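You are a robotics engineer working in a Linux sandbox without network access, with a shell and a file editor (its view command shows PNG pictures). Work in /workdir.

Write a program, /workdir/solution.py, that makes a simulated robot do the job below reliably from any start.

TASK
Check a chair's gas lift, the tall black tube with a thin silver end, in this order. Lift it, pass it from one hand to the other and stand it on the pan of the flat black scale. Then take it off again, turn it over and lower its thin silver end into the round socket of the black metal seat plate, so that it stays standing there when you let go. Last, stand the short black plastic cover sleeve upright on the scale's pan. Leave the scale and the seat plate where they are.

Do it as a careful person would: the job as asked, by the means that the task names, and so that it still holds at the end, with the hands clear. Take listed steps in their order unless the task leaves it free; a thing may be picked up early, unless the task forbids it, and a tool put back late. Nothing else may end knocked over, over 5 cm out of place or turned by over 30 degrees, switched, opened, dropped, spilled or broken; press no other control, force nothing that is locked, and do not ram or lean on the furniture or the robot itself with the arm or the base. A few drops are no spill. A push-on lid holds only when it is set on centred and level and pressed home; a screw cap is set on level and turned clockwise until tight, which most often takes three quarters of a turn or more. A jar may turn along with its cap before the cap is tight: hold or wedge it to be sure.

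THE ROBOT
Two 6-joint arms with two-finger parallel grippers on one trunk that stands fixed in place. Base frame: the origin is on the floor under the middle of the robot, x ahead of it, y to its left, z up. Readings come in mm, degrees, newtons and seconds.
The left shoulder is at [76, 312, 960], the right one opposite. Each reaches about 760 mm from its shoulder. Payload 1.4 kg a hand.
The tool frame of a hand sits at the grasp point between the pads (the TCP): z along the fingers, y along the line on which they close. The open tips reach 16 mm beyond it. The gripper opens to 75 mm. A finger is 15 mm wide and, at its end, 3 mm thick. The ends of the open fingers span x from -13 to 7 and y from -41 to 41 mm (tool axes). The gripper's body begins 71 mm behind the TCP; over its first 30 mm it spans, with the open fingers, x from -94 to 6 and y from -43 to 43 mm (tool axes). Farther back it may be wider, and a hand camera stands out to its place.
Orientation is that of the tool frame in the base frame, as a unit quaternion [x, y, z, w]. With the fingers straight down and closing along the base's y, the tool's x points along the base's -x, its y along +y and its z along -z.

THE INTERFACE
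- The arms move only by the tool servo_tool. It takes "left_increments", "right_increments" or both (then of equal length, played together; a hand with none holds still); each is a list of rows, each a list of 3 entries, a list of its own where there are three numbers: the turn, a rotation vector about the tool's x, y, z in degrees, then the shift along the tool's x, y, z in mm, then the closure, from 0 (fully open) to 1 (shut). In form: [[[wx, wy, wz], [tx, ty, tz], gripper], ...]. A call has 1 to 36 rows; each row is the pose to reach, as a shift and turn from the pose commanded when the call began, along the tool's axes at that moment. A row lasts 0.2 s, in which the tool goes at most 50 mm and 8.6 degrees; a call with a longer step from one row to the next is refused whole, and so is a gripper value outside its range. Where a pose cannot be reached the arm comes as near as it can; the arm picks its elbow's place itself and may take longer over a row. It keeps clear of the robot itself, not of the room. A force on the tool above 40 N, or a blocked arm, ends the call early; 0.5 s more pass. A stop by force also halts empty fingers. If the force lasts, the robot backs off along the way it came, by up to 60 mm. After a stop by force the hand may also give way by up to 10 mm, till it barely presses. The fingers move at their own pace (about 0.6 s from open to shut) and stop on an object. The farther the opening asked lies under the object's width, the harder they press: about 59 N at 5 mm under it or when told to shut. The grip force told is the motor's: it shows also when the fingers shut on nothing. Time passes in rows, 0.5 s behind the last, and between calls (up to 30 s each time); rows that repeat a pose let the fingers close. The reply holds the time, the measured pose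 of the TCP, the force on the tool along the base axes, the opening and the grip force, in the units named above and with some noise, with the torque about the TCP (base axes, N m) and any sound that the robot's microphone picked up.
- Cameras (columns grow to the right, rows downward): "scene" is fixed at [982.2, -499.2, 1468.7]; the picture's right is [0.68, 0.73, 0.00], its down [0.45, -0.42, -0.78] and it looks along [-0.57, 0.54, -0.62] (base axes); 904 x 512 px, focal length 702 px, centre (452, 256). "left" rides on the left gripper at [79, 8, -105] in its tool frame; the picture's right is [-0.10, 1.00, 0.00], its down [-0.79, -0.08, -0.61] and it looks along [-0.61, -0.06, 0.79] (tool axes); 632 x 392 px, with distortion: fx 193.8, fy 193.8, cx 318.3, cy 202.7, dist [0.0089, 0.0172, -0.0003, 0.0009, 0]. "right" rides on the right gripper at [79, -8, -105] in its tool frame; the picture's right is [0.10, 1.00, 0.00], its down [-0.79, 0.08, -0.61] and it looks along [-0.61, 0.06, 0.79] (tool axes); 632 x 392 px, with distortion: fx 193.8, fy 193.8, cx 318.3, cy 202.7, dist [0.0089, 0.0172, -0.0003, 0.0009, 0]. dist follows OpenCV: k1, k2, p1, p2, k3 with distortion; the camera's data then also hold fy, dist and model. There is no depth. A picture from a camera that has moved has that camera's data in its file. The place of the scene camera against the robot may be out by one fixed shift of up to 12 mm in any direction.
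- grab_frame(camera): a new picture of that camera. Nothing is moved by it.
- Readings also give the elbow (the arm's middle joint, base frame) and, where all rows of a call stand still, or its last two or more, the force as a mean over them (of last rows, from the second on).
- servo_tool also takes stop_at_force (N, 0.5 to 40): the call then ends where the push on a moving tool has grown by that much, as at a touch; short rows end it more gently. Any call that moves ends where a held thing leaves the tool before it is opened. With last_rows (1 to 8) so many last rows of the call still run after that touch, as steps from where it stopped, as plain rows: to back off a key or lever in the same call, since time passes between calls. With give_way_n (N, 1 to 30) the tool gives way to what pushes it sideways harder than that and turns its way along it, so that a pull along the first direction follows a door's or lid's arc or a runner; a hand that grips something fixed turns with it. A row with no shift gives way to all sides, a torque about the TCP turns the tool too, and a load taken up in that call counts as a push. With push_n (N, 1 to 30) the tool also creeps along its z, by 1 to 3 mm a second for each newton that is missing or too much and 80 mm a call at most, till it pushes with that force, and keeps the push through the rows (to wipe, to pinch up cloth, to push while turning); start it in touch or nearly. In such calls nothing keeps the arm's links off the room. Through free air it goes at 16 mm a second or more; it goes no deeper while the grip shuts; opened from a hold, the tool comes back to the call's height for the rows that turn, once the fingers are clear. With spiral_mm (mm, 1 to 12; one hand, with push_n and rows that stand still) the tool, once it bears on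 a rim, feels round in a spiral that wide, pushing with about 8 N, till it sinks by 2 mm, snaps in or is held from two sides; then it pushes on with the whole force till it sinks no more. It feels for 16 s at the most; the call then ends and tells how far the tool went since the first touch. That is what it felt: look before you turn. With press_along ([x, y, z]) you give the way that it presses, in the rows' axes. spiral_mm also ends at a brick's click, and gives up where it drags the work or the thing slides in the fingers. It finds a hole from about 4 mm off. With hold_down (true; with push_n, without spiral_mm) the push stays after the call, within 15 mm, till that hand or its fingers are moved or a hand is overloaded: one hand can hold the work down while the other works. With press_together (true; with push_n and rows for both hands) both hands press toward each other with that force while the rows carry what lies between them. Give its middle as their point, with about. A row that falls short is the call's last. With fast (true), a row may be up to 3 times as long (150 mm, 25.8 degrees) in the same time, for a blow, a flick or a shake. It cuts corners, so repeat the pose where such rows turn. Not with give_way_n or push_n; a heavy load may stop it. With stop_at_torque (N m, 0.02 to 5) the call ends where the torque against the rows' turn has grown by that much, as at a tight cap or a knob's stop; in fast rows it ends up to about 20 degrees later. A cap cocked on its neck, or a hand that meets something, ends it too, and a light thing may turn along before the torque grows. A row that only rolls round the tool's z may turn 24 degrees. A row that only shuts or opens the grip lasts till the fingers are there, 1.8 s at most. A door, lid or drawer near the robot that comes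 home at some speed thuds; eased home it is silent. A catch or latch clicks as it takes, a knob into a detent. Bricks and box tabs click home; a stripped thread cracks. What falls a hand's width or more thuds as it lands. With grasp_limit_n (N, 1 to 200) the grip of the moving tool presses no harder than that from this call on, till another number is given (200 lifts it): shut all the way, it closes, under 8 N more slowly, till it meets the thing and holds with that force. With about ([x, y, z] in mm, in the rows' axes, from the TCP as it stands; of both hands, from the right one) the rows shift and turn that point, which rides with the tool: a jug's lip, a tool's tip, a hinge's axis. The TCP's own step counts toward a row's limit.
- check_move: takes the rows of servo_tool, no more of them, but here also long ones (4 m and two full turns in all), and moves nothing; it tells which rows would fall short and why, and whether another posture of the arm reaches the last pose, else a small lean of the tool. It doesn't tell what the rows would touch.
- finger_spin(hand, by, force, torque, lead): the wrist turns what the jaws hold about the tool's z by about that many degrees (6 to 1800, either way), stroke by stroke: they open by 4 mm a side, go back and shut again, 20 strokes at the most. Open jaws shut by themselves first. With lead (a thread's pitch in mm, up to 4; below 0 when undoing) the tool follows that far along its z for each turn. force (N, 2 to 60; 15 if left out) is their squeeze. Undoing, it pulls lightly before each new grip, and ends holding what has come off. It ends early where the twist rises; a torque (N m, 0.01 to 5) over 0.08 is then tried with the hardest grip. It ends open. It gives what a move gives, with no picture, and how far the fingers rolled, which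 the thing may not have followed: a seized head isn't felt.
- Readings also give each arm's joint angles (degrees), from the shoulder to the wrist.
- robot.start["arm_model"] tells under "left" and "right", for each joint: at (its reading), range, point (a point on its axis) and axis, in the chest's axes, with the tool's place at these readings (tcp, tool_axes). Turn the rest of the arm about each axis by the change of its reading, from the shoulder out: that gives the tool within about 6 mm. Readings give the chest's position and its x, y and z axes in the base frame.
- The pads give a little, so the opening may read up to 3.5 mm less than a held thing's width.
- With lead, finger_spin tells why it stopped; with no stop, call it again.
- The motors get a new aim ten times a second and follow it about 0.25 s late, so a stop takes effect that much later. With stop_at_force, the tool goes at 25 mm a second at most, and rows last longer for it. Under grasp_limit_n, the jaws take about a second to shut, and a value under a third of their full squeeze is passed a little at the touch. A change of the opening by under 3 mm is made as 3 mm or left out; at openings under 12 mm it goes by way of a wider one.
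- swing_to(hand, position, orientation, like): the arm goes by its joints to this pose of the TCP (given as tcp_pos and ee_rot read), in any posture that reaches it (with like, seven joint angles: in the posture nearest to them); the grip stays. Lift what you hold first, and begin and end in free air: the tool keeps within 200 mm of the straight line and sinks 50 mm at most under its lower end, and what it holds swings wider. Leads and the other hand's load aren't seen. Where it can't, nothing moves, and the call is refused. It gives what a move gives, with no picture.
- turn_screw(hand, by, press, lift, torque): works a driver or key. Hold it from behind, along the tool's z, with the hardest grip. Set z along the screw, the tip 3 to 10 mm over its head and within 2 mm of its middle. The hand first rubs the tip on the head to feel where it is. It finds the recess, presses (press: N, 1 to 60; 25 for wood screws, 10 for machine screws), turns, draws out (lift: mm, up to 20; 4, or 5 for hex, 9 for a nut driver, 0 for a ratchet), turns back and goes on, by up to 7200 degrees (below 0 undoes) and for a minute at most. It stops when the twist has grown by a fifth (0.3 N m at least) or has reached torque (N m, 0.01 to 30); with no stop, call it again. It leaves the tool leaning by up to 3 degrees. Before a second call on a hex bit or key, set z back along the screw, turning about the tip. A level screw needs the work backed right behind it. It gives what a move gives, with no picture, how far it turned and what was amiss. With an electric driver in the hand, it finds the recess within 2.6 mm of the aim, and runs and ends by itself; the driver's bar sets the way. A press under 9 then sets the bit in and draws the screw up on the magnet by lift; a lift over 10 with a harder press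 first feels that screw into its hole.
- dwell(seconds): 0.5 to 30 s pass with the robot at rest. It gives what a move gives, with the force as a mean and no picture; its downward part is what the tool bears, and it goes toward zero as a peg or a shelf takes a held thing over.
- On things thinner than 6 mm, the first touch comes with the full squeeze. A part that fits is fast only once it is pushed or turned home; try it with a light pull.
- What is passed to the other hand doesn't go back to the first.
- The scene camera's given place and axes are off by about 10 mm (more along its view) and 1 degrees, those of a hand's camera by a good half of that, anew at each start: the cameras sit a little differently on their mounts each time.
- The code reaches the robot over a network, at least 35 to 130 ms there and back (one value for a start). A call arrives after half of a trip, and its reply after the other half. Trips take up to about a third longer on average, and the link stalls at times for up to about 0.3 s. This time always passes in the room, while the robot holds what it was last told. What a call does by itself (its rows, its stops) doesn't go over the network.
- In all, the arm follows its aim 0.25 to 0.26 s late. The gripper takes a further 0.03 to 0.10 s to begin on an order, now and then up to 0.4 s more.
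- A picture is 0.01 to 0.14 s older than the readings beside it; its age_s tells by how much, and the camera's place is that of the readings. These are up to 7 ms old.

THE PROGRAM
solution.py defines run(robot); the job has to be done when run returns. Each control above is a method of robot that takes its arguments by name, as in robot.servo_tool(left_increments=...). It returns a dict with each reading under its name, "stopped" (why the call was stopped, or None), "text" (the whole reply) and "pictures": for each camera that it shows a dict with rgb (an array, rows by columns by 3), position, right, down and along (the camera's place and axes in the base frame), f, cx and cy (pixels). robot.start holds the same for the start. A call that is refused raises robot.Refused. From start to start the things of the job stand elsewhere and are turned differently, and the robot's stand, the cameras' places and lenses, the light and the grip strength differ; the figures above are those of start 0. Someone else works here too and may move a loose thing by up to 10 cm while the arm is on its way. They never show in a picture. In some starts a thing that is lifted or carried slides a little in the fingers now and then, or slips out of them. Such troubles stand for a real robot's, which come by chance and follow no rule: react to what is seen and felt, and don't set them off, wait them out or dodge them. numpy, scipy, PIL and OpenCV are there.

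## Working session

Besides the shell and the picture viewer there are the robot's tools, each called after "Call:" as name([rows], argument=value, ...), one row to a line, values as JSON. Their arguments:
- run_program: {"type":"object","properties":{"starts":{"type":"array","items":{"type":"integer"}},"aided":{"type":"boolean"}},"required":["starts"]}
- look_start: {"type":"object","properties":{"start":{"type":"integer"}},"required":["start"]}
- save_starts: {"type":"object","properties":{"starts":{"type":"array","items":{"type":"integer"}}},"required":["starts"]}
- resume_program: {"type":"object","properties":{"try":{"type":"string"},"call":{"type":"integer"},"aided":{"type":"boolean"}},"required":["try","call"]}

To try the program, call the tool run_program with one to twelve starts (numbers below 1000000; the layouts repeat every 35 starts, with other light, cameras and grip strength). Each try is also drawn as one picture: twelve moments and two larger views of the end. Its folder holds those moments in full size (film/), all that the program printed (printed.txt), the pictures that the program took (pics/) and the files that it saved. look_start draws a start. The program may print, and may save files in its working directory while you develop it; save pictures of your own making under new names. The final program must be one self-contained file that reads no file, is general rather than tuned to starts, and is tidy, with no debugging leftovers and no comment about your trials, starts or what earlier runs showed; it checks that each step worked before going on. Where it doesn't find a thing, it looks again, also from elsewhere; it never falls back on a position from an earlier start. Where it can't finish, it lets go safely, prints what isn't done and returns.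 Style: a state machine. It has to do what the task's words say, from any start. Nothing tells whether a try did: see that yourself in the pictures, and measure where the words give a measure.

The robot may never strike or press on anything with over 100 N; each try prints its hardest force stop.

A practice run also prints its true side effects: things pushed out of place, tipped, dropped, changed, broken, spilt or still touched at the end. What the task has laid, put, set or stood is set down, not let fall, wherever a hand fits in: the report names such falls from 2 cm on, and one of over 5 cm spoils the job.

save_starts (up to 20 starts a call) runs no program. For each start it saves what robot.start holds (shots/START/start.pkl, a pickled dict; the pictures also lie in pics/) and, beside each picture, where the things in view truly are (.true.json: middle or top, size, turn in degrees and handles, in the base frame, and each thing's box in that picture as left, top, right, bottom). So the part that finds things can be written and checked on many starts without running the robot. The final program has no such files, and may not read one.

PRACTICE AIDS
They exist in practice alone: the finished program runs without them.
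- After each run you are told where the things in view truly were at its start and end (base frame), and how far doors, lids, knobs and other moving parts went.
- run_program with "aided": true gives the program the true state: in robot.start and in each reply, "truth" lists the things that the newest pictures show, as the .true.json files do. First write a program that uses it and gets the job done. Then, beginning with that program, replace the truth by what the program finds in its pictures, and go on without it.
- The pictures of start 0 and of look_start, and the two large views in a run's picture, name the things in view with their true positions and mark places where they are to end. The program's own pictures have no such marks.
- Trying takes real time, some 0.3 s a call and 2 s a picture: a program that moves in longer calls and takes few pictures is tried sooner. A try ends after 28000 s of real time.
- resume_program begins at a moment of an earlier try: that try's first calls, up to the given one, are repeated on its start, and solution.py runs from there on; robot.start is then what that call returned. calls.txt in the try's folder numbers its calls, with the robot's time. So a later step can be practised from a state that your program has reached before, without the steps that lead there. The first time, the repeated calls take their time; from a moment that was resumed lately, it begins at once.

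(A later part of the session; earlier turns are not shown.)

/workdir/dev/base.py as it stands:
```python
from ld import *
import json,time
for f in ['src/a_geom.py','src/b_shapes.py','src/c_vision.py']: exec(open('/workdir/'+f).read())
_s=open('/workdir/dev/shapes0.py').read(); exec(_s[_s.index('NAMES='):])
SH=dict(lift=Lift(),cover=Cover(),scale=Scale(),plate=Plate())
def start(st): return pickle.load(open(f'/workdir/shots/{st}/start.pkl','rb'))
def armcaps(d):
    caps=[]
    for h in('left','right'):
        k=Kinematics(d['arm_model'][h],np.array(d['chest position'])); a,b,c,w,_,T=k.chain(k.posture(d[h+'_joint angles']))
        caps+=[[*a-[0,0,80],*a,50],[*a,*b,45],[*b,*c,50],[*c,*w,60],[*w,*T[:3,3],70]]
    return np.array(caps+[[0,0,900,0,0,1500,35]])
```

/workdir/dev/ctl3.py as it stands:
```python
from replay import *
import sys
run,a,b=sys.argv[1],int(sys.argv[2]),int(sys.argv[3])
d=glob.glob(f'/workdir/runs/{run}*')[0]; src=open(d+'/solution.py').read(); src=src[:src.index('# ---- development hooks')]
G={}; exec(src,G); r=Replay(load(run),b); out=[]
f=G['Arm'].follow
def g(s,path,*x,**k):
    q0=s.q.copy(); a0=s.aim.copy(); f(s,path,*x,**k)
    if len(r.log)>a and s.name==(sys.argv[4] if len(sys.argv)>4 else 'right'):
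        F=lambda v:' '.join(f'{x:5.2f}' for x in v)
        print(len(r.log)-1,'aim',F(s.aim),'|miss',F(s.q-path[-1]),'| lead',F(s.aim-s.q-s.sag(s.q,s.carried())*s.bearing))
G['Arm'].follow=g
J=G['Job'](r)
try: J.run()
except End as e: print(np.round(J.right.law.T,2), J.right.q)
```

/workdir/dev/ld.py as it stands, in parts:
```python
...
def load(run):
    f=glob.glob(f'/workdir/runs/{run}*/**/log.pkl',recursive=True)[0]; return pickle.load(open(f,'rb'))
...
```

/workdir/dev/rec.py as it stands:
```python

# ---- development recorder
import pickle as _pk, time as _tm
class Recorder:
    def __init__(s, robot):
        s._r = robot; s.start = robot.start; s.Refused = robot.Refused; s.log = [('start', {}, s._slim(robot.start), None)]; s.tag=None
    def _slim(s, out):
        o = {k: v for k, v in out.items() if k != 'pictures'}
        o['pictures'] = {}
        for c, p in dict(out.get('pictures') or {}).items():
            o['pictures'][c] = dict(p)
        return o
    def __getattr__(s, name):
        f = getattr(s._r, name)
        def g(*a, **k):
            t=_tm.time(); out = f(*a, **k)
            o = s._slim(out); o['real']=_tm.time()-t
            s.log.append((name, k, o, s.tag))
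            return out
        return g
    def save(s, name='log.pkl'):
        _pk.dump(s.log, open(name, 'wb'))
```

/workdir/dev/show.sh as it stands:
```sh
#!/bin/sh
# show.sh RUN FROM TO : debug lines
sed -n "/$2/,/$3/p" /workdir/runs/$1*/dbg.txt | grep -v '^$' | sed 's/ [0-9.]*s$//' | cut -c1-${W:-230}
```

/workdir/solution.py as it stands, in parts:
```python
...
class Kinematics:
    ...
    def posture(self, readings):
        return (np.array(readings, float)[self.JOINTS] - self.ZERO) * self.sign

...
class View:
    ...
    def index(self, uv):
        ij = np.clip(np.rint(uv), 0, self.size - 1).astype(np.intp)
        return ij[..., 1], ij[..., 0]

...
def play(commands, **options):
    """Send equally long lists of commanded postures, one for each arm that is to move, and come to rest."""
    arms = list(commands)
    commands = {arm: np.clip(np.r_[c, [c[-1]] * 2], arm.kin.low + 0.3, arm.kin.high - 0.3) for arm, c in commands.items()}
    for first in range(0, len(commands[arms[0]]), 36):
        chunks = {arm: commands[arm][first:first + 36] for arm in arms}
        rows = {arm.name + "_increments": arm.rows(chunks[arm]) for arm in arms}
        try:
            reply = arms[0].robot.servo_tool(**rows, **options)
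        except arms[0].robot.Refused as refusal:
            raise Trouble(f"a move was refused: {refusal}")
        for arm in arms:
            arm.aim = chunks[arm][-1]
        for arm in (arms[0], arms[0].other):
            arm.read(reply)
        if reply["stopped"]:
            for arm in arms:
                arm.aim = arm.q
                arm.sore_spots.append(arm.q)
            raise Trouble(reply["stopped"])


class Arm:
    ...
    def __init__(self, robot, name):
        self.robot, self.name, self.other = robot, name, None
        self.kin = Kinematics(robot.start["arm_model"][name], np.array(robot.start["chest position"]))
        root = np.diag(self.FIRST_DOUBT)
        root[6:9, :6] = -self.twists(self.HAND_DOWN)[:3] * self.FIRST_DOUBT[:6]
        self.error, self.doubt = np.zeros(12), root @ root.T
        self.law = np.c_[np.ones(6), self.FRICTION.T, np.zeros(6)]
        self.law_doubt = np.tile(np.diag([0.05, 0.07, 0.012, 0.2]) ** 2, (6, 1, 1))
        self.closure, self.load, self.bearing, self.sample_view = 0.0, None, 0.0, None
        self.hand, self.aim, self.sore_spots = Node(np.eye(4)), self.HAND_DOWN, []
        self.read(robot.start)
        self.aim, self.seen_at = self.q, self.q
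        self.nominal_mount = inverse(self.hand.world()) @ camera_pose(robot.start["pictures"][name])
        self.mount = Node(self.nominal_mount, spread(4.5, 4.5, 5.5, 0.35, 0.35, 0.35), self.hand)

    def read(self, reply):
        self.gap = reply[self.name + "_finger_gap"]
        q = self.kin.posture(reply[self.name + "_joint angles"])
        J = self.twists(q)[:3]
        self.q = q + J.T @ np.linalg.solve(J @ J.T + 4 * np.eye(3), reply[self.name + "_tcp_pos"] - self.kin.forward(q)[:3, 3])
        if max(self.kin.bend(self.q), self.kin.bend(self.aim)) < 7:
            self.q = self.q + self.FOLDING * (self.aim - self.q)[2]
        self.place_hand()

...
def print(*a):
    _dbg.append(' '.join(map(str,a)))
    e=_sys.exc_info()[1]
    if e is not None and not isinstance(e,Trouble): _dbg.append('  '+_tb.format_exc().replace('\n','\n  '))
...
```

```bash
cd /workdir/dev && python ctl3.py 017_start0 292 345 left; cd ..; W=170 sh dev/show.sh 017_start0 'STATE take_cover' 'STATE give_up' | head -70
```

```text
Trouble in take_lift: stopped in row 9 (right hand): the held thing left the tool; the commanded pose is now the measured one
293 aim -14.46 61.52 -14.32 -30.11 -0.68  2.89 |miss  0.27 -0.01 -0.70  0.87 -0.50  0.45 | lead  0.11  0.70  0.90 -1.20  0.24 -0.61
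296 aim -15.11 68.30 -15.85 -35.72  0.01  2.33 |miss -0.14  0.14 -0.41  0.05 -0.22  0.10 | lead -0.30  0.56  0.37 -1.12  0.41 -0.67
299 aim -15.39 77.74 -33.60 -26.44 -0.03  2.36 |miss  0.15  0.20 -0.44 -0.26 -0.14 -0.19 | lead -0.47  0.46  0.73 -0.13  0.47 -0.44
302 aim -15.65 75.77 -32.45 -27.37 -0.00  2.97 |miss  0.06  0.01  0.12 -0.23  0.16 -0.07 | lead -0.52 -1.27  1.13 -0.78  0.31 -0.12
303 aim -15.90 98.45 -74.93 -5.48  0.03  2.99 |miss -0.10 -1.96  0.64 -2.58  0.18  0.08 | lead -0.41  2.49  0.00  2.47  0.13 -0.21
306 aim -15.30 86.08 -56.00 -16.93 -0.92  3.13 |miss -0.01 -5.19  7.15 -4.47  0.14  0.14 | lead  0.04  3.89 -5.98  3.68 -0.31 -0.27
307 aim -15.30 87.90 -56.52 -16.25 -0.92  2.80 |miss  0.07 -3.16  6.71 -3.64  0.04  0.04 | lead -0.04  3.68 -6.06  3.53 -0.20 -0.49
308 aim -15.84 87.90 -56.52 -16.25 -0.92  2.80 |miss -0.14 -3.14  6.86 -3.26 -0.34 -0.05 | lead -0.37  3.67 -6.21  3.15  0.18 -0.40
Trouble in take_cover: the left fingers didn't close on the cover sleeve
312 aim -15.00 63.03 -10.51 -38.80 -1.55  3.01 |miss  0.03 -1.23  2.89 -1.51  0.09 -0.03 | lead  0.00  0.03 -1.75  0.72 -0.26 -0.09
Trouble in recover: the cover sleeve has been moved
320 aim -15.87 68.44 -16.67 -33.42  0.87  2.55 |miss -0.10 -1.48  3.23 -1.79  0.27 -0.10 | lead -0.41  1.92 -2.56  1.68  0.06 -0.35
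323 aim -16.08 68.59 -16.77 -33.37  0.14  2.57 |miss -0.05 -1.48  3.21 -1.65  0.09 -0.02 | lead -0.46  1.92 -2.54  1.54 -0.25 -0.33
324 aim -16.30 78.82 -36.51 -23.83  0.86  2.53 |miss -0.09 -2.02  4.28 -2.37  0.17  0.04 | lead -0.42  2.51 -3.63  2.26  0.16 -0.37
329 aim -16.33 79.76 -37.98 -23.72  0.41  2.92 |miss  0.00 -2.02  4.29 -2.12 -0.18 -0.15 | lead -0.42  2.51 -3.63  2.01  0.01  0.02
330 aim -16.59 99.26 -76.99 -4.87  1.07  2.88 |miss  0.01  0.33  0.64 -1.19  0.07 -0.00 | lead -0.52  0.20  0.00  0.41  0.26 -0.12
333 aim -16.58 97.98 -77.01 -3.62  0.49  2.43 |miss -0.10  0.20  0.64  0.85 -0.25  0.02 | lead -0.40 -1.52  0.00 -0.96  0.08 -0.47
334 aim -16.04 97.98 -77.01 -4.30  0.99  2.43 |miss  0.13 -1.12  0.64  0.10  0.14 -0.18 | lead -0.10 -0.20  0.00 -0.89  0.20 -0.27
335 aim -16.58 99.82 -77.01 -4.30  0.49  2.75 |miss -0.14 -0.20  0.64 -1.26 -0.06 -0.18 | lead -0.37  0.73  0.00  0.47 -0.11  0.05
Trouble in take_cover: the left fingers didn't close on the cover sleeve
339 aim -15.83 67.94 -16.25 -37.38 -0.07  2.96 |miss -0.11 -2.58  4.42 -2.50  0.21  0.01 | lead  0.14  1.36 -3.27  1.71 -0.38 -0.14
Trouble in recover: the cover sleeve has been moved
344 aim -15.20 52.54 12.67 -51.88 -0.57  3.12 |miss -0.02 -1.05  2.15 -0.91  0.08 -0.05 | lead  0.06 -0.07 -1.03  0.12 -0.25 -0.07
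[[ 1.    0.99  0.98  1.    1.02  1.  ]
 [ 0.15  0.02  0.06  0.73  0.29  0.43]
 [ 0.06  0.07  0.07  0.03  0.04  0.05]
 [ 0.05 -0.27  0.24 -0.8   0.06 -0.08]] [-41.75 -14.09   0.42  85.21   0.06  -0.21]
STATE take_cover 290 t 579.7
  hold left -57.7 [-29.0 0.0 65.5] dip 15
  hold right -inf None
  292 go r 2 [-42, -15, 0, 85, 0, 0] [1.5 -0.2 -4.5][1.0 0.9 0.3]
  293 go l 2 [-15, 61, -15, -30, 0, 3] [1.8 1.7 2.1][0.3 0.0 -0.3]
  L295 sl se:89/- sc:86/- co:96/85 ga:43/- | [801.9 102.4 746.0] t0.0 err [1.9 -0.6 0.0] 0
  296 go l 1 [-15, 68, -16, -35, 0, 3] [0.8 -2.5 1.3][-0.0 -0.2 -0.4]
  L298 sl se:89/- sc:86/- co:94/84 ga:43/- | [801.8 102.4 746.0] t0.0 err [1.8 -0.6 0.0] 0
  299 line l [1.9 0.9 1.9][-0.3 -0.4 0.1]
  L301 sl se:89/- sc:86/- co:95/74 ga:42/- | [801.8 102.4 746.0] t0.0 err [1.8 -0.6 0.0] 0
  302 line l [0.3 1.1 -0.1][-0.1 -0.1 0.2]
  303 line l [8.1 -2.8 29.9][-0.8 -3.8 0.1]
  L305 sl se:89/- sc:85/- co:99/85 ga:43/- | [801.6 102.6 746.0] t0.0 err [1.6 -0.4 0.0] 0
  306 line l [-0.2 0.5 25.5][-0.5 -2.5 0.1]
  307 line l [-5.7 2.6 0.3][0.0 -0.1 0.1]
  308 line l [-8.0 -0.9 -2.5][-0.0 0.5 -0.5]
  309 grip l 1.0 0.0
Trouble in take_cover: the left fingers didn't close on the cover sleeve
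STATE recover 309 t 632.9
  311 grip l 0.0 74.6
  312 line l [-7.2 2.4 -0.8][0.0 0.1 0.1]
  find cover sleeve 0.77 [805.6 95.8 715.0][0.0 0.0 1.0]
  L315 slr se:89/-/92 sc:85/-/- co:95/67/- ga:48/-/89 | [402.9 -254.6 891.0] t179.6 err [1.9 -0.6 2.0] 180 tip [1.2 0.5 31.0]
Trouble in recover: the cover sleeve has been moved
STATE recover 315 t 641.0
  L319 slr se:89/-/93 sc:85/-/- co:95/67/- ga:48/-/90 | [402.8 -254.5 891.0] t179.6 err [1.8 -0.5 2.0] 180 tip [1.2 0.6 31.0]
STATE take_cover 319 t 644.3
  hold left -50.1 [-26.0 0.0 65.5] dip 15
  hold right -inf None
  320 go l 1 [-15, 68, -17, -33, 1, 3] [-7.3 1.5 0.4][-0.0 -0.0 0.2]
  L322 sl se:89/- sc:85/- co:96/63 ga:47/- | [805.7 95.7 746.0] t0.0 err [1.7 -0.3 0.0] 0
  323 line l [-7.4 1.6 0.1][0.0 0.1 0.0]
  324 line l [-6.7 1.2 0.8][0.1 -0.1 0.1]
  L326 sl se:89/- sc:85/- co:96/49 ga:47/- | [805.7 95.8 746.0] t0.0 err [1.7 -0.2 0.0] 0
  L328 sl se:90/- sc:85/- co:96/77 ga:46/- | [805.7 95.8 746.0] t0.0 err [1.7 -0.2 0.0] 0
  329 line l [-7.0 1.2 -0.2][-0.1 0.2 -0.1]
  330 line l [-0.4 0.5 -4.8][-0.0 -0.2 0.1]
  L332 sl se:90/- sc:86/- co:97/82 ga:45/- | [805.6 95.9 746.0] t0.0 err [1.6 -0.1 0.0] 0
  333 line l [-4.3 -1.0 -11.0][0.4 1.6 -0.4]
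  334 line l [2.2 1.5 8.6][-0.2 -0.3 0.3]
  335 line l [0.7 -2.4 2.2][-0.4 -0.7 -0.1]
  336 grip l 1.0 0.0
Trouble in take_cover: the left fingers didn't close on the cover sleeve
STATE recover 336 t 685.6
  338 grip l 0.0 75.0
  339 line l [-8.6 1.6 7.4][-0.1 -0.7 0.1]
  find cover sleeve 0.77 [821.0 89.4 715.0][0.0 0.0 1.0]
  L342 slr se:89/-/93 sc:86/-/- co:95/78/- ga:49/-/90 | [402.7 -254.4 891.0] t179.5 err [1.7 -0.4 2.0] 180 tip [1.3 0.6 31.0]
Trouble in recover: the cover sleeve has been moved
STATE recover 342 t 694.0
  344 line l [-6.9 1.7 0.2][0.0 0.2 0.1]
  L347 slr se:89/-/92 sc:85/-/- co:98/90/- ga:49/-/91 | [402.7 -254.4 891.0] t179.5 err [1.7 -0.4 2.0] 180 tip [1.3 0.7 31.0]
STATE take_cover 347 t 701.1
  hold left -inf None
  hold right -inf None
Trouble in take_cover: no hand reaches the cover sleeve
STATE recover 347 t 701.1
  L351 slr se:89/-/93 sc:86/-/- co:98/86/- ga:49/-/91 | [402.7 -254.4 891.0] t179.5 err [1.7 -0.4 2.0] 180 tip [1.3 0.7 31.0]
STATE take_cover 351 t 707.6
  hold left -inf None
  hold right -inf None
Trouble in take_cover: no hand reaches the cover sleeve
STATE recover 351 t 707.6
  L355 slr se:89/-/92 sc:86/-/- co:98/87/- ga:49/-/91 | [402.7 -254.4 891.0] t179.5 err [1.7 -0.4 2.0] 180 tip [1.3 0.7 31.0]
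STATE take_cover 355 t 714.1
  hold left -inf None
  hold right -inf None
Trouble in take_cover: no hand reaches the cover sleeve
STATE recover 355 t 714.1
  L359 slr se:89/-/92 sc:86/-/- co:98/85/- ga:49/-/90 | [402.6 -254.3 891.0] t179.5 err [1.6 -0.3 2.0] 180 tip [1.2 0.7 31.0]
```

```bash
cd /workdir && sed -n '/^class Kinematics/,$p' src/a_geom.py; cat dev/replay.py
```

```text
class Kinematics:
    """Closed-form kinematics of one arm.

    A posture is [yaw, shoulder, elbow, wrist pitch, wrist yaw, roll] in degrees; at zero the
    upper arm stands upright and the forearm and the fingers point ahead."""

    JOINTS = [0, 1, 3, 4, 5, 6]
    ZERO = np.array([0.0, 0, 90, 0, 90, 0])
    LEAST_BEND = 14.0

    def __init__(self, model, chest):
        at, points, axes, ranges = (np.array(model[k], float)[self.JOINTS]
                                    for k in ("at", "point", "axis", "range"))
        T, P, A = np.eye(4), [], []
        for i in range(6):
            P.append(apply(T, points[i]))
            A.append(T[:3, :3] @ axes[i])
            T = T @ turned(np.eye(4), rot(unit(axes[i]) * (self.ZERO[i] - at[i])), points[i])
        tcp = apply(T, model["tcp"])
        self.sign = np.sign([A[0][2], A[1][1], A[2][1], A[3][1], A[4][2], A[5][0]])
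        self.low, self.high = np.sort((ranges - self.ZERO[:, None]) * self.sign[:, None], axis=1).T
        self.foot = np.array([P[0][0], P[0][1], P[1][2]]) + chest
        self.out = P[1][0] - P[0][0]
        self.upper = P[2][2] - P[1][2]
        fore = P[3] - P[2]
        self.fore = np.hypot(fore[0], fore[2])
        self.crank = np.degrees(np.arctan2(fore[2], fore[0]))
        self.wrist = P[4][0] - P[3][0]
        self.hand = np.array([P[5][2] - tcp[2], 0, tcp[0] - P[4][0]])

    def posture(self, readings):
        return (np.array(readings, float)[self.JOINTS] - self.ZERO) * self.sign

    def chain(self, q):
        """Shoulder, elbow, wrist pitch and wrist yaw points, the wrist link's axes, the tool pose."""
        q = np.asarray(q, float)
        yaw = turn_about(2, q[..., 0])
        shoulder = self.foot + yaw[..., 0] * self.out
        elbow = shoulder + (yaw @ turn_about(1, q[..., 1]))[..., 2] * self.upper
        pitch = elbow + (yaw @ turn_about(1, q[..., 1] + q[..., 2] - self.crank))[..., 0] * self.fore
        link = yaw @ turn_about(1, q[..., 1:4].sum(-1))
        centre = pitch + link[..., 0] * self.wrist
        T = np.zeros(q.shape[:-1] + (4, 4))
        T[..., :3, :3] = link @ turn_about(2, q[..., 4]) @ turn_about(0, q[..., 5]) @ LEVEL
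        T[..., :3, 3] = centre + T[..., :3, :3] @ self.hand
        T[..., 3, 3] = 1
        return shoulder, elbow, pitch, centre, link, T

    def forward(self, q):
        return self.chain(q)[-1]

    def solve(self, T):
        """Elbow-up postures for tool poses, and by how many mm each pose is out of reach.

        A nearly straight elbow is hard to hold, so it is made quite straight."""
        R = T[..., :3, :3]
        centre = T[..., :3, 3] - R @ self.hand - self.foot
        yaw = np.degrees(np.arctan2(centre[..., 1], centre[..., 0]))
        M = turn_about(2, -yaw) @ R @ LEVEL.T
        dip = np.arctan2(-M[..., 2, 0], M[..., 0, 0])
        side = np.degrees(np.arcsin(np.clip(M[..., 1, 0], -1, 1)))
        roll = np.degrees(np.arctan2(-M[..., 1, 2], M[..., 1, 1]))
        r = np.hypot(centre[..., 0], centre[..., 1]) - self.out - self.wrist * np.cos(dip)
        h = centre[..., 2] + self.wrist * np.sin(dip)
        d = np.hypot(r, h)
        cosine = (d * d - self.upper ** 2 - self.fore ** 2) / (2 * self.upper * self.fore)
        bend = np.arccos(np.clip(cosine, -1, 1)) * (cosine < np.cos(np.radians(self.LEAST_BEND)))
        across, along = self.fore * np.sin(bend), self.upper + self.fore * np.cos(bend)
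        shoulder = np.degrees(np.arctan2(r, h) - np.arctan2(across, along))
        elbow = np.degrees(bend) - 90 + self.crank
        q = np.stack([yaw, shoulder, elbow, np.degrees(dip) - shoulder - elbow, side, roll], -1)
        return q, np.maximum(d - self.upper - self.fore, 0)

    def bend(self, q):
        return q[..., 2] + 90 - self.crank

    def slack(self, q):
        """Degrees left to the nearest joint limit."""
        return np.minimum(q - self.low, self.high - q).min(-1)
"""replay(run): runs the current sources against the logged replies; returns the job at the point of divergence/end"""
from base import *
import sys,os,traceback
class End(Exception): pass
class Replay:
    class Refused(Exception): pass
    def __init__(s,log,stop=None): s.all=log; s.start=log[0][2]; s.log=[log[0]]; s.stop=stop or len(log)
    def __getattr__(s,name):
        def g(**k):
            i=len(s.log)
            if i>=min(len(s.all),s.stop): raise End(f'end at {i}')
            if s.all[i][0]!=name or (name=='grab_frame' and s.all[i][1]!=k): raise End(f'diverged at {i}: {name} vs {s.all[i][0]}')
            s.log.append(s.all[i]); return s.all[i][2]
        return g
def replay(run,stop=None,own=True,hooks=False):
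    d=glob.glob(f'/workdir/runs/{run}*')[0]
    src=open(d+'/solution.py').read() if own else open('/workdir/solution.py').read()
    if not hooks: src=src[:src.index('# ---- development hooks')]
    G={}; os.makedirs('/tmp/rp',exist_ok=True); os.chdir('/tmp/rp'); open('/tmp/rp/sol.py','w').write(src); exec(compile(src,'/tmp/rp/sol.py','exec'),G)
    r=Replay(load(run),stop); J=G['Job'](r); loc=[]
    try: J.run()
    except Exception as e:
        print('replay:',repr(e)); loc=[f.f_locals for f,_ in traceback.walk_tb(e.__traceback__)]
    return J,G,loc
```

```bash
cd /workdir/dev && cat > t11.py <<'E'
from replay import *
import sys
run,a,b,side=sys.argv[1],int(sys.argv[2]),int(sys.argv[3]),sys.argv[4]
log=load(run); from scipy.spatial.transform import Rotation as Ro
F=lambda v:' '.join(f'{x:6.1f}' for x in v)
G={}; d=glob.glob(f'/workdir/runs/{run}*')[0]; src=open(d+'/solution.py').read(); exec(src[:src.index('# ---- development hooks')],G)
st=log[0][2]; K=G['Kinematics'](st['arm_model'][side],np.array(st['chest position']))
print('crank',K.crank,K.upper,K.fore,K.hand,K.low,K.high)
for i in range(a,b):
    n,k,r=log[i][:3]
    if n=='servo_tool' and side+'_increments' in k:
        rows=k[side+'_increments']; q=K.posture(r[side+'_joint angles'])
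        print(i,len(rows),'last',F(rows[-1][0]),F(rows[-1][1]),'| q',F(q),'| tcp',F(r[side+'_tcp_pos']),'t',r['t'], [l for l in r['text'].split('\n') if 'short' in l or 'reach' in l])
E
python t11.py 017_start0 296 340 left
```

```text
crank 13.750034788596674 264.02258410037507 252.17593063595706 [ 44.03   0.   166.33] [-173.  -88.  -88.  -88.  -88. -118.] [148. 118.  85.  88.  88. 118.]
296 12 last   -0.1   -0.4   -0.4   43.0   -8.2   13.8 | q  -14.8   67.7  -16.2  -34.6   -0.4    3.0 | tcp  718.6  127.2  793.6 t 603.4 []
299 13 last    0.3    1.0    0.1    5.4   -3.7   34.5 | q  -14.9   77.3  -34.3  -26.3   -0.5    2.8 | tcp  751.4  116.7  784.1 t 607.2 []
302 16 last    0.1   -1.8    0.7  -18.8   -2.0   -2.7 | q  -15.1   77.0  -33.6  -26.6   -0.3    3.1 | tcp  749.2  115.3  782.4 t 611.5 []
303 15 last    0.3    2.1    0.1   19.6   -4.2   42.4 | q  -15.5   96.1  -75.1   -7.8   -0.1    3.2 | tcp  790.1  100.1  803.4 t 614.4 ['left hand out of reach, approached as far as the arm can: row 11 (row 11: the arm is stretched; short by 5.0 mm and 0.0 degrees)']
306 21 last    0.1   -4.9    0.0  -45.5    7.6  -15.0 | q  -15.3   82.2  -50.0  -20.6   -0.6    3.4 | tcp  781.1  103.3  824.9 t 619.9 []
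307 15 last    0.1    2.0   -0.4   22.1   -1.4    0.3 | q  -15.2   84.2  -50.5  -19.8   -0.7    3.3 | tcp  776.1  105.3  799.5 t 623.5 []
308 13 last    0.5   -0.0    0.1   -0.3   -7.0    0.1 | q  -15.5   84.3  -50.3  -19.4   -1.1    3.2 | tcp  773.9  101.9  796.7 t 626.7 []
309 6 last    0.0    0.0    0.0    0.0    0.0    0.0 | q  -15.5   84.4  -50.8  -19.1   -1.0    3.2 | tcp  774.3  101.5  797.2 t 632.9 []
310 7 last    0.0    0.0    0.0    0.0    0.0    0.0 | q  -15.5   84.4  -50.8  -19.1   -1.0    3.2 | tcp  774.3  101.4  797.2 t 634.9 []
311 6 last    0.0    0.0    0.0    0.0    0.0    0.0 | q  -15.5   84.4  -50.7  -19.1   -0.9    3.0 | tcp  774.2  101.4  797.2 t 637.0 []
312 17 last   -0.2   -1.4    0.0  -14.4    7.7  -76.4 | q  -15.0   63.0   -8.7  -39.5   -1.3    3.1 | tcp  705.3  125.9  812.6 t 641.0 []
316 7 last    0.0    0.0    0.0    0.0    0.0    0.0 | q  -15.0   62.9   -8.7  -39.5   -1.3    3.1 | tcp  705.3  126.0  812.7 t 644.3 []
320 12 last   -1.4    4.7   -0.2   35.8   -5.2   12.4 | q  -15.5   66.5  -14.1  -35.1    0.8    2.9 | tcp  712.2  124.6  794.1 t 651.7 []
323 12 last    0.9    0.0    0.1    0.8   -4.6    0.3 | q  -15.6   66.7  -14.2  -34.9    0.4    2.9 | tcp  711.2  121.7  792.7 t 655.2 []
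324 14 last   -0.5    0.1    0.0   -1.6   -0.8   37.5 | q  -15.9   76.3  -32.9  -26.1    0.7    2.9 | tcp  745.9  109.5  784.1 t 658.6 []
329 12 last    0.5   -0.4    0.4   -0.4   -1.4    2.8 | q  -15.9   77.2  -34.3  -25.7    0.4    2.9 | tcp  748.1  107.6  782.5 t 662.8 []
330 14 last   -0.5   -0.6    0.0   -4.3   -1.5   34.1 | q  -16.1   97.8  -74.4   -6.6    0.8    3.0 | tcp  779.6   97.8  770.6 t 666.1 []
333 16 last    0.6   -0.1   -0.5  -11.9   -1.3   -1.8 | q  -16.2   97.5  -73.0   -4.7    0.4    2.9 | tcp  772.3   97.1  755.4 t 670.6 []
334 22 last   -1.0   -0.6   -0.2   -2.5    8.7    0.5 | q  -15.9   97.1  -74.9   -4.5    0.8    2.7 | tcp  779.3   99.3  774.8 t 675.6 []
335 16 last    1.1    1.8    0.5   24.0   -9.3    0.7 | q  -16.2   97.2  -73.1   -6.8    0.6    2.7 | tcp  777.6   95.5  768.4 t 679.4 []
336 6 last    0.0    0.0    0.0    0.0    0.0    0.0 | q  -16.3   96.3  -72.7   -7.0    0.6    3.0 | tcp  779.6   94.6  776.5 t 685.6 []
337 7 last    0.0    0.0    0.0    0.0    0.0    0.0 | q  -16.3   96.4  -72.7   -7.0    0.6    3.0 | tcp  779.6   94.6  776.5 t 687.6 []
338 6 last    0.0    0.0    0.0    0.0    0.0    0.0 | q  -16.3   96.2  -71.7   -9.3    0.5    3.0 | tcp  781.7   93.4  779.1 t 689.8 []
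339 18 last   -0.4   -4.2   -0.0  -23.1    9.3  -73.7 | q  -16.0   66.6  -13.0  -39.1    0.3    3.1 | tcp  712.2  117.0  800.6 t 694.0 []
```

```bash
cd /workdir/dev && cat > t12.py <<'E'
from replay import *
import re
for d in sorted(glob.glob('/workdir/runs/*/log.pkl')):
    name=d.split('/')[-2]
    try: log=load(name)
    except Exception as e: print(name,'x'); continue
    t0=0
    for i,e in enumerate(log):
        n,k,r=e[:3]
        if isinstance(r,dict) and 'text' in r:
            m=[l for l in r['text'].split('\n') if 'short by' in l or 'reach' in l]
            if m and n=='servo_tool': print(name,i,len(k.get('left_increments',k.get('right_increments'))),'dt %.1f'%(r['t']-t0),m[0][-150:])
            t0=r.get('t',t0)
log=load('017_start0')
for i in (303,304,305): print(i,log[i][0],[k for k in log[i][2]], log[i][2].get('left_tcp_pos'), {c:p['position'] for c,p in log[i][2]['pictures'].items()})
print(log[303][2]['text'])
E
python t12.py | tail -60
```

```text
006_start11 106 14 dt 3.5 left hand out of reach, approached as far as the arm can: row 14 (row 14: joint 4 at its end (1 is at the shoulder); short by 3.0 mm and 1.0 degrees)
009_start15 121 26 dt 6.5 left hand out of reach, approached as far as the arm can: row 25 (row 25: the arm would meet the other arm; short by 11.0 mm and 2.0 degrees)
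015_start27 168 8 dt 1.0 left hand out of reach, approached as far as the arm can: row 2 (row 2: the arm is stretched; short by 3.0 mm and 0.0 degrees)
015_start27 169 8 dt 1.3 left hand out of reach, approached as far as the arm can: row 3 (row 3: the arm is stretched; short by 4.0 mm and 0.0 degrees)
015_start27 170 8 dt 1.0 left hand out of reach, approached as far as the arm can: row 2 (row 2: the arm is stretched; short by 5.0 mm and 0.0 degrees)
017_start0 303 15 dt 2.9 left hand out of reach, approached as far as the arm can: row 11 (row 11: the arm is stretched; short by 5.0 mm and 0.0 degrees)
303 servo_tool ['stopped', 'text', 't', 'left_tcp_pos', 'left_ee_rot', 'left_ft_force', 'left_wrist_torque', 'left_finger_gap', 'left_gripper_force', 'left_joint angles', 'left_elbow', 'left hand out of reach, approached as far as the arm can', 'right_tcp_pos', 'right_ee_rot', 'right_ft_force', 'right_wrist_torque', 'right_finger_gap', 'right_gripper_force', 'right_joint angles', 'right_elbow', "left joints allow a turn about the tool's z of", 'chest position', 'chest axes', 'truth', 'pictures', 'real'] [790.1, 100.1, 803.4] {}
304 grab_frame ['stopped', 'text', 'taken', 'truth', 'pictures', 'real'] None {'scene': array([ 982.2, -499.2, 1468.7])}
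305 grab_frame ['stopped', 'text', 'taken', 'truth', 'pictures', 'real'] None {'left': array([673.2, 144.8, 740.9])}
t: 614.4
left_tcp_pos: [790.1, 100.1, 803.4]
left_ee_rot: [0.128, 0.773, -0.067, 0.618]
left_ft_force: [0.0, 0.2, 3.1]
left_wrist_torque: [-0.05, -0.1, -0.02]
left_finger_gap: 74.6
left_gripper_force: 0.1
left_joint angles: [15.5, 96.1, 0.0, 14.9, -7.8, 89.9, -3.2]
left_elbow: [332.1, 225.0, 931.9]
left hand out of reach, approached as far as the arm can: row 11 (row 11: the arm is stretched; short by 5.0 mm and 0.0 degrees)
right_tcp_pos: [220.1, -442.7, 1090.8]
right_ee_rot: [0.351, 0.922, -0.056, 0.152]
right_ft_force: [-0.3, 0.0, 0.8]
right_wrist_torque: [0.02, -0.06, -0.06]
right_finger_gap: 75.0
right_gripper_force: 0.1
right_joint angles: [-41.8, -14.1, 0.0, 90.3, 85.2, 89.8, -0.1]
right_elbow: [27.0, -270.7, 1216.3]
left joints allow a turn about the tool's z of: [110.0, -120.0]
chest position: [0.1, 0.2, 960.0]
chest axes: [[1.0, 0.0, 0.0], [0.0, 1.0, 0.0], [0.0, 0.0, 1.0]]
```

```bash
cd /workdir && for d in runs/0{06,07,08,09,10,11,12,17}*; do [ -f $d/dbg.txt ] && echo "$d: $(grep -E '^STATE|left the' $d/dbg.txt | sed -E 's/STATE ([a-z_]+) .*/\1/; s/Trouble in.*row ([0-9]+).*/SLIP\1/; s/Trouble in.*/SLIP?/' | grep -v -E 'survey|chart|recover|search' | tr '\n' ' ' | cut -c1-230)"; done; W=190 sh dev/show.sh 017_start9 'STATE lay_down' 'STATE insert' | grep -v find | cut -c1-170 | head -60
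```

```text
runs/009_start11: pick_up pass_over weigh take_off lay_down regrasp 
runs/009_start13: pick_up pass_over weigh take_off lay_down regrasp insert 
runs/009_start15: pick_up pass_over weigh take_off lay_down regrasp insert 
runs/009_start27: pick_up pass_over weigh 
runs/009_start3: pick_up <run_path>.Trouble: stopped in row 6 (left hand): the held thing left the tool; the commanded pose is now the measured one EXC <run_path>.Trouble: stopped in row 6 (left hand): the held thing left the tool; the commanded p
runs/009_start6: pick_up pass_over weigh take_off lay_down regrasp insert fetch_cover 
runs/010_start11: take_lift SLIP7 take_lift pass_over weigh take_lift lay_down take_lift take_lift take_lift take_lift take_lift take_lift take_lift take_lift take_lift take_lift take_lift give_up 
runs/010_start13: take_lift pass_over weigh take_lift lay_down take_lift insert take_cover stand_cover take_cover stand_cover inspect 
runs/010_start15: take_lift pass_over weigh take_lift lay_down take_lift insert take_cover stand_cover inspect 
runs/010_start3: take_lift SLIP6 take_lift pass_over weigh take_lift lay_down take_lift insert take_cover take_cover stand_cover inspect 
runs/011_start15: take_lift pass_over weigh take_lift lay_down take_lift insert 
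runs/012_start0: take_lift pass_over weigh take_lift lay_down take_lift insert take_cover take_cover take_cover take_cover take_cover take_cover take_cover take_cover take_cover take_cover take_cover take_cover take_cover take_cover take_cover giv
runs/012_start11: take_lift SLIP6 take_lift pass_over weigh take_lift lay_down take_lift insert take_cover take_cover take_cover stand_cover inspect 
runs/012_start15: take_lift pass_over weigh take_lift lay_down take_lift insert take_cover stand_cover inspect 
runs/012_start27: take_lift pass_over weigh take_lift lay_down take_lift insert take_cover stand_cover inspect 
runs/017_start0: take_lift pass_over weigh take_lift lay_down take_lift SLIP9 take_lift insert take_cover take_cover take_cover take_cover take_cover take_cover take_cover take_cover take_cover take_cover take_cover take_cover give_up 
runs/017_start11: take_lift pass_over weigh take_lift lay_down take_lift SLIP7 take_lift insert take_cover SLIP8 SLIP? take_cover stand_cover inspect 
runs/017_start2: take_lift pass_over weigh take_lift lay_down take_lift insert SLIP5 take_lift SLIP8 take_lift insert take_cover stand_cover inspect 
runs/017_start23: take_lift pass_over weigh take_lift lay_down take_lift insert take_cover stand_cover inspect 
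runs/017_start29: take_lift pass_over weigh take_lift lay_down take_lift insert take_cover stand_cover inspect 
runs/017_start9: take_lift pass_over weigh take_lift lay_down take_lift SLIP6 take_lift insert take_cover stand_cover inspect 
STATE lay_down 86 t 149.7
  89 go r 3 [-43, 61, -29, 58, 20, 78] [-2.5 3.0 -2.8][0.5 0.6 -0.1]
  reconsidered
  L91 sr se:95/81 ga:45/92 co:98/- sc:52/- | [476.8 -551.7 780.8] t88.9 err [6.8 4.3 4.8] 88 s136 dip19 dep-7
  92 line r [1.6 -1.7 1.6][-0.7 -0.3 0.2]
  L94 sr se:98/87 ga:30/96 co:98/- sc:52/- | [468.4 -565.3 753.7] t88.8 err [6.4 1.7 3.7] 89 s134 dip20 dep-8
  95 line r [2.3 -2.7 12.3][-0.0 -0.9 -0.0]
  L98 sr se:98/85 ga:35/94 co:98/- sc:52/- | [469.2 -562.4 741.4] t90.2 err [6.2 3.6 1.4] 90 s135 dip20 dep-8
  99 grip r 0.0 74.9
  100 line r [1.9 -1.4 1.5][-0.1 -0.4 -0.1]
  L102 sr se:98/79 ga:-/80 co:98/- sc:52/- | [464.7 -564.9 739.8] t90.0 err [1.7 1.1 -0.2] 90
STATE take_lift 102 t 190.2
  hold right -1.9 [-2.0 -0.0 112.0] dip -18
  104 go r 2 [-18, 59, -29, 62, -14, -76] [-1.4 -0.2 -3.7][0.2 0.2 -0.3]
  L106 sr se:92/69 ga:80/68 co:98/- sc:-/- | [462.9 -565.4 739.8] t90.0 err [-0.1 0.6 -0.2] 90
  107 line r [2.1 1.1 2.4][-0.1 -0.2 0.1]
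  L109 sr se:94/59 ga:86/58 co:98/- sc:99/- | [462.6 -565.7 739.8] t90.0 err [-0.4 0.3 -0.2] 90
  110 line r [-0.4 -0.2 1.5][-0.0 -0.2 0.2]
  L112 sr se:95/60 ga:85/71 co:98/- sc:95/- | [462.4 -566.0 739.8] t90.0 err [-0.6 -0.0 -0.2] 90
  113 grip r 1.0 49.2
Trouble in take_lift: stopped in row 6 (right hand): the held thing left the tool; the commanded pose is now the measured one
STATE recover 115 t 216.1
  117 grip r 0.0 74.9
  118 line r [-0.6 0.1 0.5][-0.0 0.1 0.3]
  L121 slr se:94/-/76 co:94/99/- sc:-/93/-
STATE search 121 t 224.2
  L124 slr se:93/-/76 co:94/99/- sc:-/97/-
  L127 slr se:94/-/77 co:93/99/- sc:-/-/- ga:84/-/94 | [462.1 -558.5 725.1] t90.8 err [1.1 7.5 -14.9] 90
STATE take_lift 127 t 224.2
  hold right -18.7 [-9.0 0.0 112.0] dip -11
  128 go r 1 [-21, 55, -24, 58, -7, -80] [-0.2 -1.6 2.4][-0.6 -0.1 -0.2]
  L130 sr se:94/74 co:98/- sc:-/- ga:86/63 | [461.7 -558.3 725.1] t90.8 err [0.7 7.7 -14.9] 90
  131 line r [-2.3 -1.0 -1.0][0.1 0.1 -0.2]
  L133 sr se:93/48 co:98/- sc:98/- ga:92/67 | [461.1 -558.1 725.1] t90.8 err [0.1 7.9 -14.9] 90
  134 line r [1.0 -0.0 0.4][-0.0 -0.1 0.4]
  L136 sr se:93/69 co:98/- sc:91/- ga:91/55 | [460.9 -558.0 725.1] t90.8 err [-0.1 8.0 -14.9] 90
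  L138 sr se:93/69 co:98/- sc:91/- ga:91/67 | [461.0 -557.8 725.1] t90.8 err [0.0 8.2 -14.9] 90
  139 line r [2.0 0.1 0.4][0.1 -0.1 0.2]
  140 grip r 1.0 49.4
  142 line r [-1.2 0.6 -2.7][0.3 0.6 0.1]
  reconsidered
  L144 sr se:93/68 co:98/- sc:98/- ga:88/86 | [459.7 -566.4 780.3] t91.0 err [-1.3 -0.4 -1.7] 90 s105 dip-12 dep-1
STATE insert 144 t 256.6
```

```bash
cd /workdir && sed -n '/^def spread/,/^class Kinematics/p' src/a_geom.py; sed -n '/^def scan/,$p;/^def blackness/,/^$/p' src/c_vision.py; W=150 sh dev/show.sh 017_start9 'STATE search' 'STATE take_lift'
```

```text
def blackness(view, body):
    """The share of a body's black faces that is clearly darker than the table round it."""
    T = body.world()
    points = apply(T, body.shape.black)
    points = points[view.sees(points)]
    ring = turn_about(2, np.arange(0, 360, 10))[:, :, 0] * np.tile([120, 200], 18)[:, None] + [T[0, 3], T[1, 3], TABLE]
    ring = ring[view.sees(ring)]
    if len(points) == 0 or len(ring) == 0:
        return 0.0
    table = np.percentile(view.grey[view.index(view.project(ring))], 65)
    return float(np.mean(view.grey[view.index(view.project(points))] < 0.7 * table))

def scan(view, shape, rests, area, ground, count=8, step=8.0, tile=128.0):
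    """The places where the shape's outline best meets edges.

    rests are the poses to try at each spot; ground gives the spots' heights, nan where there is no room."""
    to_camera, edges, found = inverse(view.node.world()), view.edge_map(4), []
    offsets = grid_of(*[np.arange(-tile / 2, tile / 2, step)] * 2, [0])
    for centre in grid_of(np.arange(area[0], area[1], tile) + tile / 2, np.arange(area[2], area[3], tile) + tile / 2, [TABLE]):
        rise = ground(centre + offsets) - TABLE
        spots = (offsets + rise[:, None] * UP)[np.isfinite(rise)]
        if len(spots) == 0 or not view.sees(centre + 1.5 * offsets[::7] + 20 * UP).any():
            continue
        for rest in rests:
            T = shifted(rest, centre)
            outline = shape.rough_outline(apply(inverse(T), view.eye()))
            points, tangents, outward = only(outline, np.linspace(0, len(outline[0]) - 1, 40).astype(int))
            points = apply(T, points)
            bins = view.bins(view.normals(points, tangents @ T[:3, :3].T, outward @ T[:3, :3].T)[1])
            local = apply(to_camera, points).astype(np.float32) + (spots @ to_camera[:3, :3].T).astype(np.float32)[:, None]
            rows, cols = view.index(view.pixels(local))
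            score = edges[bins, rows, cols].sum(1) / np.maximum(view.clear[rows, cols].sum(1), 28)
            found.append((score.max(), shifted(T, spots[score.argmax()])))
    best = []
    for _, T in sorted(found, key=lambda f: -f[0]):
        if all(d > 30 or a > 20 for d, a in (gap_between(T, B) for B in best)):
            best.append(T)
        if len(best) == count:
            break
    return best
STATE search 5 t 0.0
  L8 slr se:97/93/94 ga:91/-/- co:98/-/- | [521.6 138.4 860.0] t0.0 err [-0.4 -2.6 0.0] 0
  find scale 0.4 [522.8 -13.3 715.0][0.0 0.0 1.0]
  find scale 0.74 [525.0 -12.2 715.0][0.0 0.0 1.0]
  find scale 0.61 [524.7 -11.1 715.0][0.0 0.0 1.0]
  L11 slr se:97/93/94 ga:92/-/- co:98/-/- sc:48/97/95 | [521.6 138.5 860.0] t0.0 err [-0.4 -2.5 0.0] 0
STATE chart 11 t 0.0
  12 go r 1 [12, 8, -10, 85, 0, 0] [-0.8 0.2 -0.9][-0.2 0.3 -0.2]
  find scale 0.46 [548.0 -37.3 715.0][0.0 0.0 1.0]
  L14 sr se:96/94 ga:92/99 co:98/- sc:48/96 | [521.6 138.7 860.0] t0.0 err [-0.4 -2.3 0.0] 0
  15 go r 1 [-24, 12, -12, 85, 0, 0] [3.2 -0.3 0.9][-0.0 -0.8 0.6]
  L17 sr se:95/93 ga:83/- co:97/98 sc:80/97 | [521.6 138.7 860.0] t0.0 err [-0.4 -2.3 0.0] 0
STATE take_lift 17 t 21.7
STATE search 121 t 224.2
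  L124 slr se:93/-/76 co:94/99/- sc:-/97/-
  find gas lift 0.24 [708.8 -157.7 715.0][0.0 0.0 1.0]
  find gas lift 0.54 [539.4 -421.3 730.7][-0.5 -0.9 -0.0]
  find gas lift 0.3 [222.9 633.7 715.0][0.0 0.0 1.0]
  find gas lift 0.48 [700.0 322.7 739.8][0.2 1.0 0.0]
  find gas lift 0.43 [832.5 -763.5 715.0][0.0 0.0 1.0]
  find gas lift 0.65 [535.1 -431.1 727.0][-0.5 -0.9 -0.0]
  L127 slr se:94/-/77 co:93/99/- sc:-/-/- ga:84/-/94 | [462.1 -558.5 725.1] t90.8 err [1.1 7.5 -14.9] 90
STATE take_lift 127 t 224.2
```

```bash
cd /workdir && W=150 sh dev/show.sh 017_start0 'STATE search' 'STATE take_lift' | head -50; grep -B6 'STATE search' runs/017_start0/dbg.txt | cut -c1-150 | head -12; cat dev/sub.py dev/mk.sh
```

```text
STATE search 118 t 222.9
  L121 slr se:90/-/92 sc:85/-/97 co:97/99/-
  find gas lift 0.58 [321.7 -124.9 715.0][0.0 0.0 1.0]
  find gas lift 0.47 [983.6 233.8 739.8][-0.9 0.4 0.0]
  find gas lift 0.37 [239.0 629.7 715.0][0.0 0.0 1.0]
  find gas lift 0.56 [292.0 338.9 739.8][0.0 1.0 0.0]
  find gas lift 0.54 [889.0 -698.3 715.0][0.0 0.0 1.0]
  find gas lift 0.43 [374.4 -169.6 728.4][0.0 1.0 0.1]
  122 go r 1 [-42, -15, 0, 85, 0, 0] [1.1 -1.0 3.3][-0.1 -0.1 -0.4]
  123 go l 1 [-12, 8, -10, 85, 0, 0] [2.2 1.0 -1.2][0.1 -0.2 -0.3]
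  L126 slr se:88/93/95 sc:87/97/- co:97/98/-
  find gas lift 0.58 [321.7 -125.1 715.0][0.0 0.0 1.0]
  find gas lift 0.45 [983.6 232.8 739.8][-0.9 0.4 0.0]
  find gas lift 0.31 [808.6 -645.7 715.0][0.0 0.0 1.0]
  find gas lift 0.55 [542.7 -452.8 739.8][-0.6 -0.8 0.0]
  find gas lift 0.32 [907.2 -718.3 715.0][0.0 0.0 1.0]
  find gas lift 0.39 [1065.0 -784.3 739.8][-0.9 0.4 0.0]
  127 go l 1 [42, -15, 0, 85, 0, 0] [1.8 -2.6 0.6][-0.6 -0.3 -0.3]
  128 go r 1 [12, 8, -10, 85, 0, 0] [1.7 -0.1 0.7][0.4 -0.2 0.2]
  L131 slr se:88/-/94 sc:88/-/98 co:97/99/-
  find gas lift 0.59 [321.7 -125.2 715.0][0.0 0.0 1.0]
  find gas lift 0.47 [990.9 231.4 739.8][-0.9 0.4 0.0]
  find gas lift 0.38 [239.7 629.3 715.0][0.0 0.0 1.0]
  find gas lift 0.49 [291.9 354.6 739.8][-0.0 1.0 0.0]
  find gas lift 0.38 [318.0 203.5 715.0][0.0 0.0 1.0]
  find gas lift 0.61 [536.8 -447.3 739.8][-0.6 -0.8 0.0]
  132 go r 1 [-42, -15, 0, 85, 0, 0] [-0.7 -1.8 0.4][-0.8 0.3 -0.7]
  133 go l 1 [24, 12, -12, 85, 0, 0] [1.0 0.1 1.5][0.3 -0.3 -0.1]
  L136 slr se:89/-/95 sc:86/99/- co:97/99/-
  find gas lift 0.59 [321.6 -125.2 715.0][0.0 0.0 1.0]
  find gas lift 0.45 [995.8 230.0 739.8][-0.9 0.4 0.0]
  find gas lift 0.19 [317.7 619.4 715.0][0.0 0.0 1.0]
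  find gas lift 0.37 [789.0 625.3 739.8][-0.2 -1.0 0.0]
  find gas lift 0.29 [257.3 -647.3 715.0][0.0 0.0 1.0]
  find gas lift 0.39 [354.1 -329.5 748.1][1.0 0.1 -0.1]
  137 go l 1 [42, -15, 0, 85, 0, 0] [-0.7 0.2 -1.0][-0.3 0.2 0.3]
  138 go r 1 [-24, 12, -12, 85, 0, 0] [-2.4 1.5 -0.5][0.6 0.7 0.2]
  L141 slr se:89/-/93 sc:86/-/97 co:97/99/96
  find gas lift 0.58 [321.8 -125.2 715.0][0.0 0.0 1.0]
  find gas lift 0.45 [983.7 233.8 739.8][-0.9 0.4 0.0]
  find gas lift 0.32 [239.2 631.5 715.0][0.0 0.0 1.0]
  find gas lift 0.53 [291.4 351.7 739.8][-0.0 1.0 0.0]
  find gas lift 0.37 [909.8 -725.7 715.0][0.0 0.0 1.0]
  find gas lift 0.38 [539.8 -449.8 739.8][-0.6 -0.8 0.0]
  142 go r 1 [-42, -15, 0, 85, 0, 0] [0.8 -1.2 0.5][-0.3 0.2 -0.2]
  143 go l 1 [0, 30, -38, 85, 0, 0] [0.7 1.0 -0.8][-0.2 -0.1 -0.2]
  L146 slr se:89/99/95 sc:86/96/- co:97/-/-
  find gas lift 0.58 [321.8 -125.3 715.0][0.0 0.0 1.0]
  find gas lift 0.47 [999.1 228.2 739.8][-0.9 0.4 0.0]
  find gas lift 0.32 [919.0 -773.3 715.0][0.0 0.0 1.0]
  110 grip r 1.0 49.3
Trouble in take_lift: stopped in row 9 (right hand): the held thing left the tool; the commanded pose is now the measured one
STATE recover 112 t 214.5
  114 grip r 0.0 75.0
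  115 line r [-0.5 -2.8 -0.3][-0.1 0.3 -0.0]
  L118 slr se:90/-/92 sc:85/-/97 co:97/99/- 0.6s
STATE search 118 t 222.9
def sub(f,a,b,n=1):
    f='/workdir/src/'+f if '/' not in f else f
    s=open(f).read(); assert s.count(a)>=1,(f,a); open(f,'w').write(s.replace(a,b) if n==0 else s.replace(a,b,n))
cd /workdir; (cat src/[a-h]_*.py dev/rec.py; sed -n '/^def draw/,$p' dev/shapes0.py; cat dev/hooks.py "$@") > solution.py; python3 -m py_compile solution.py
```

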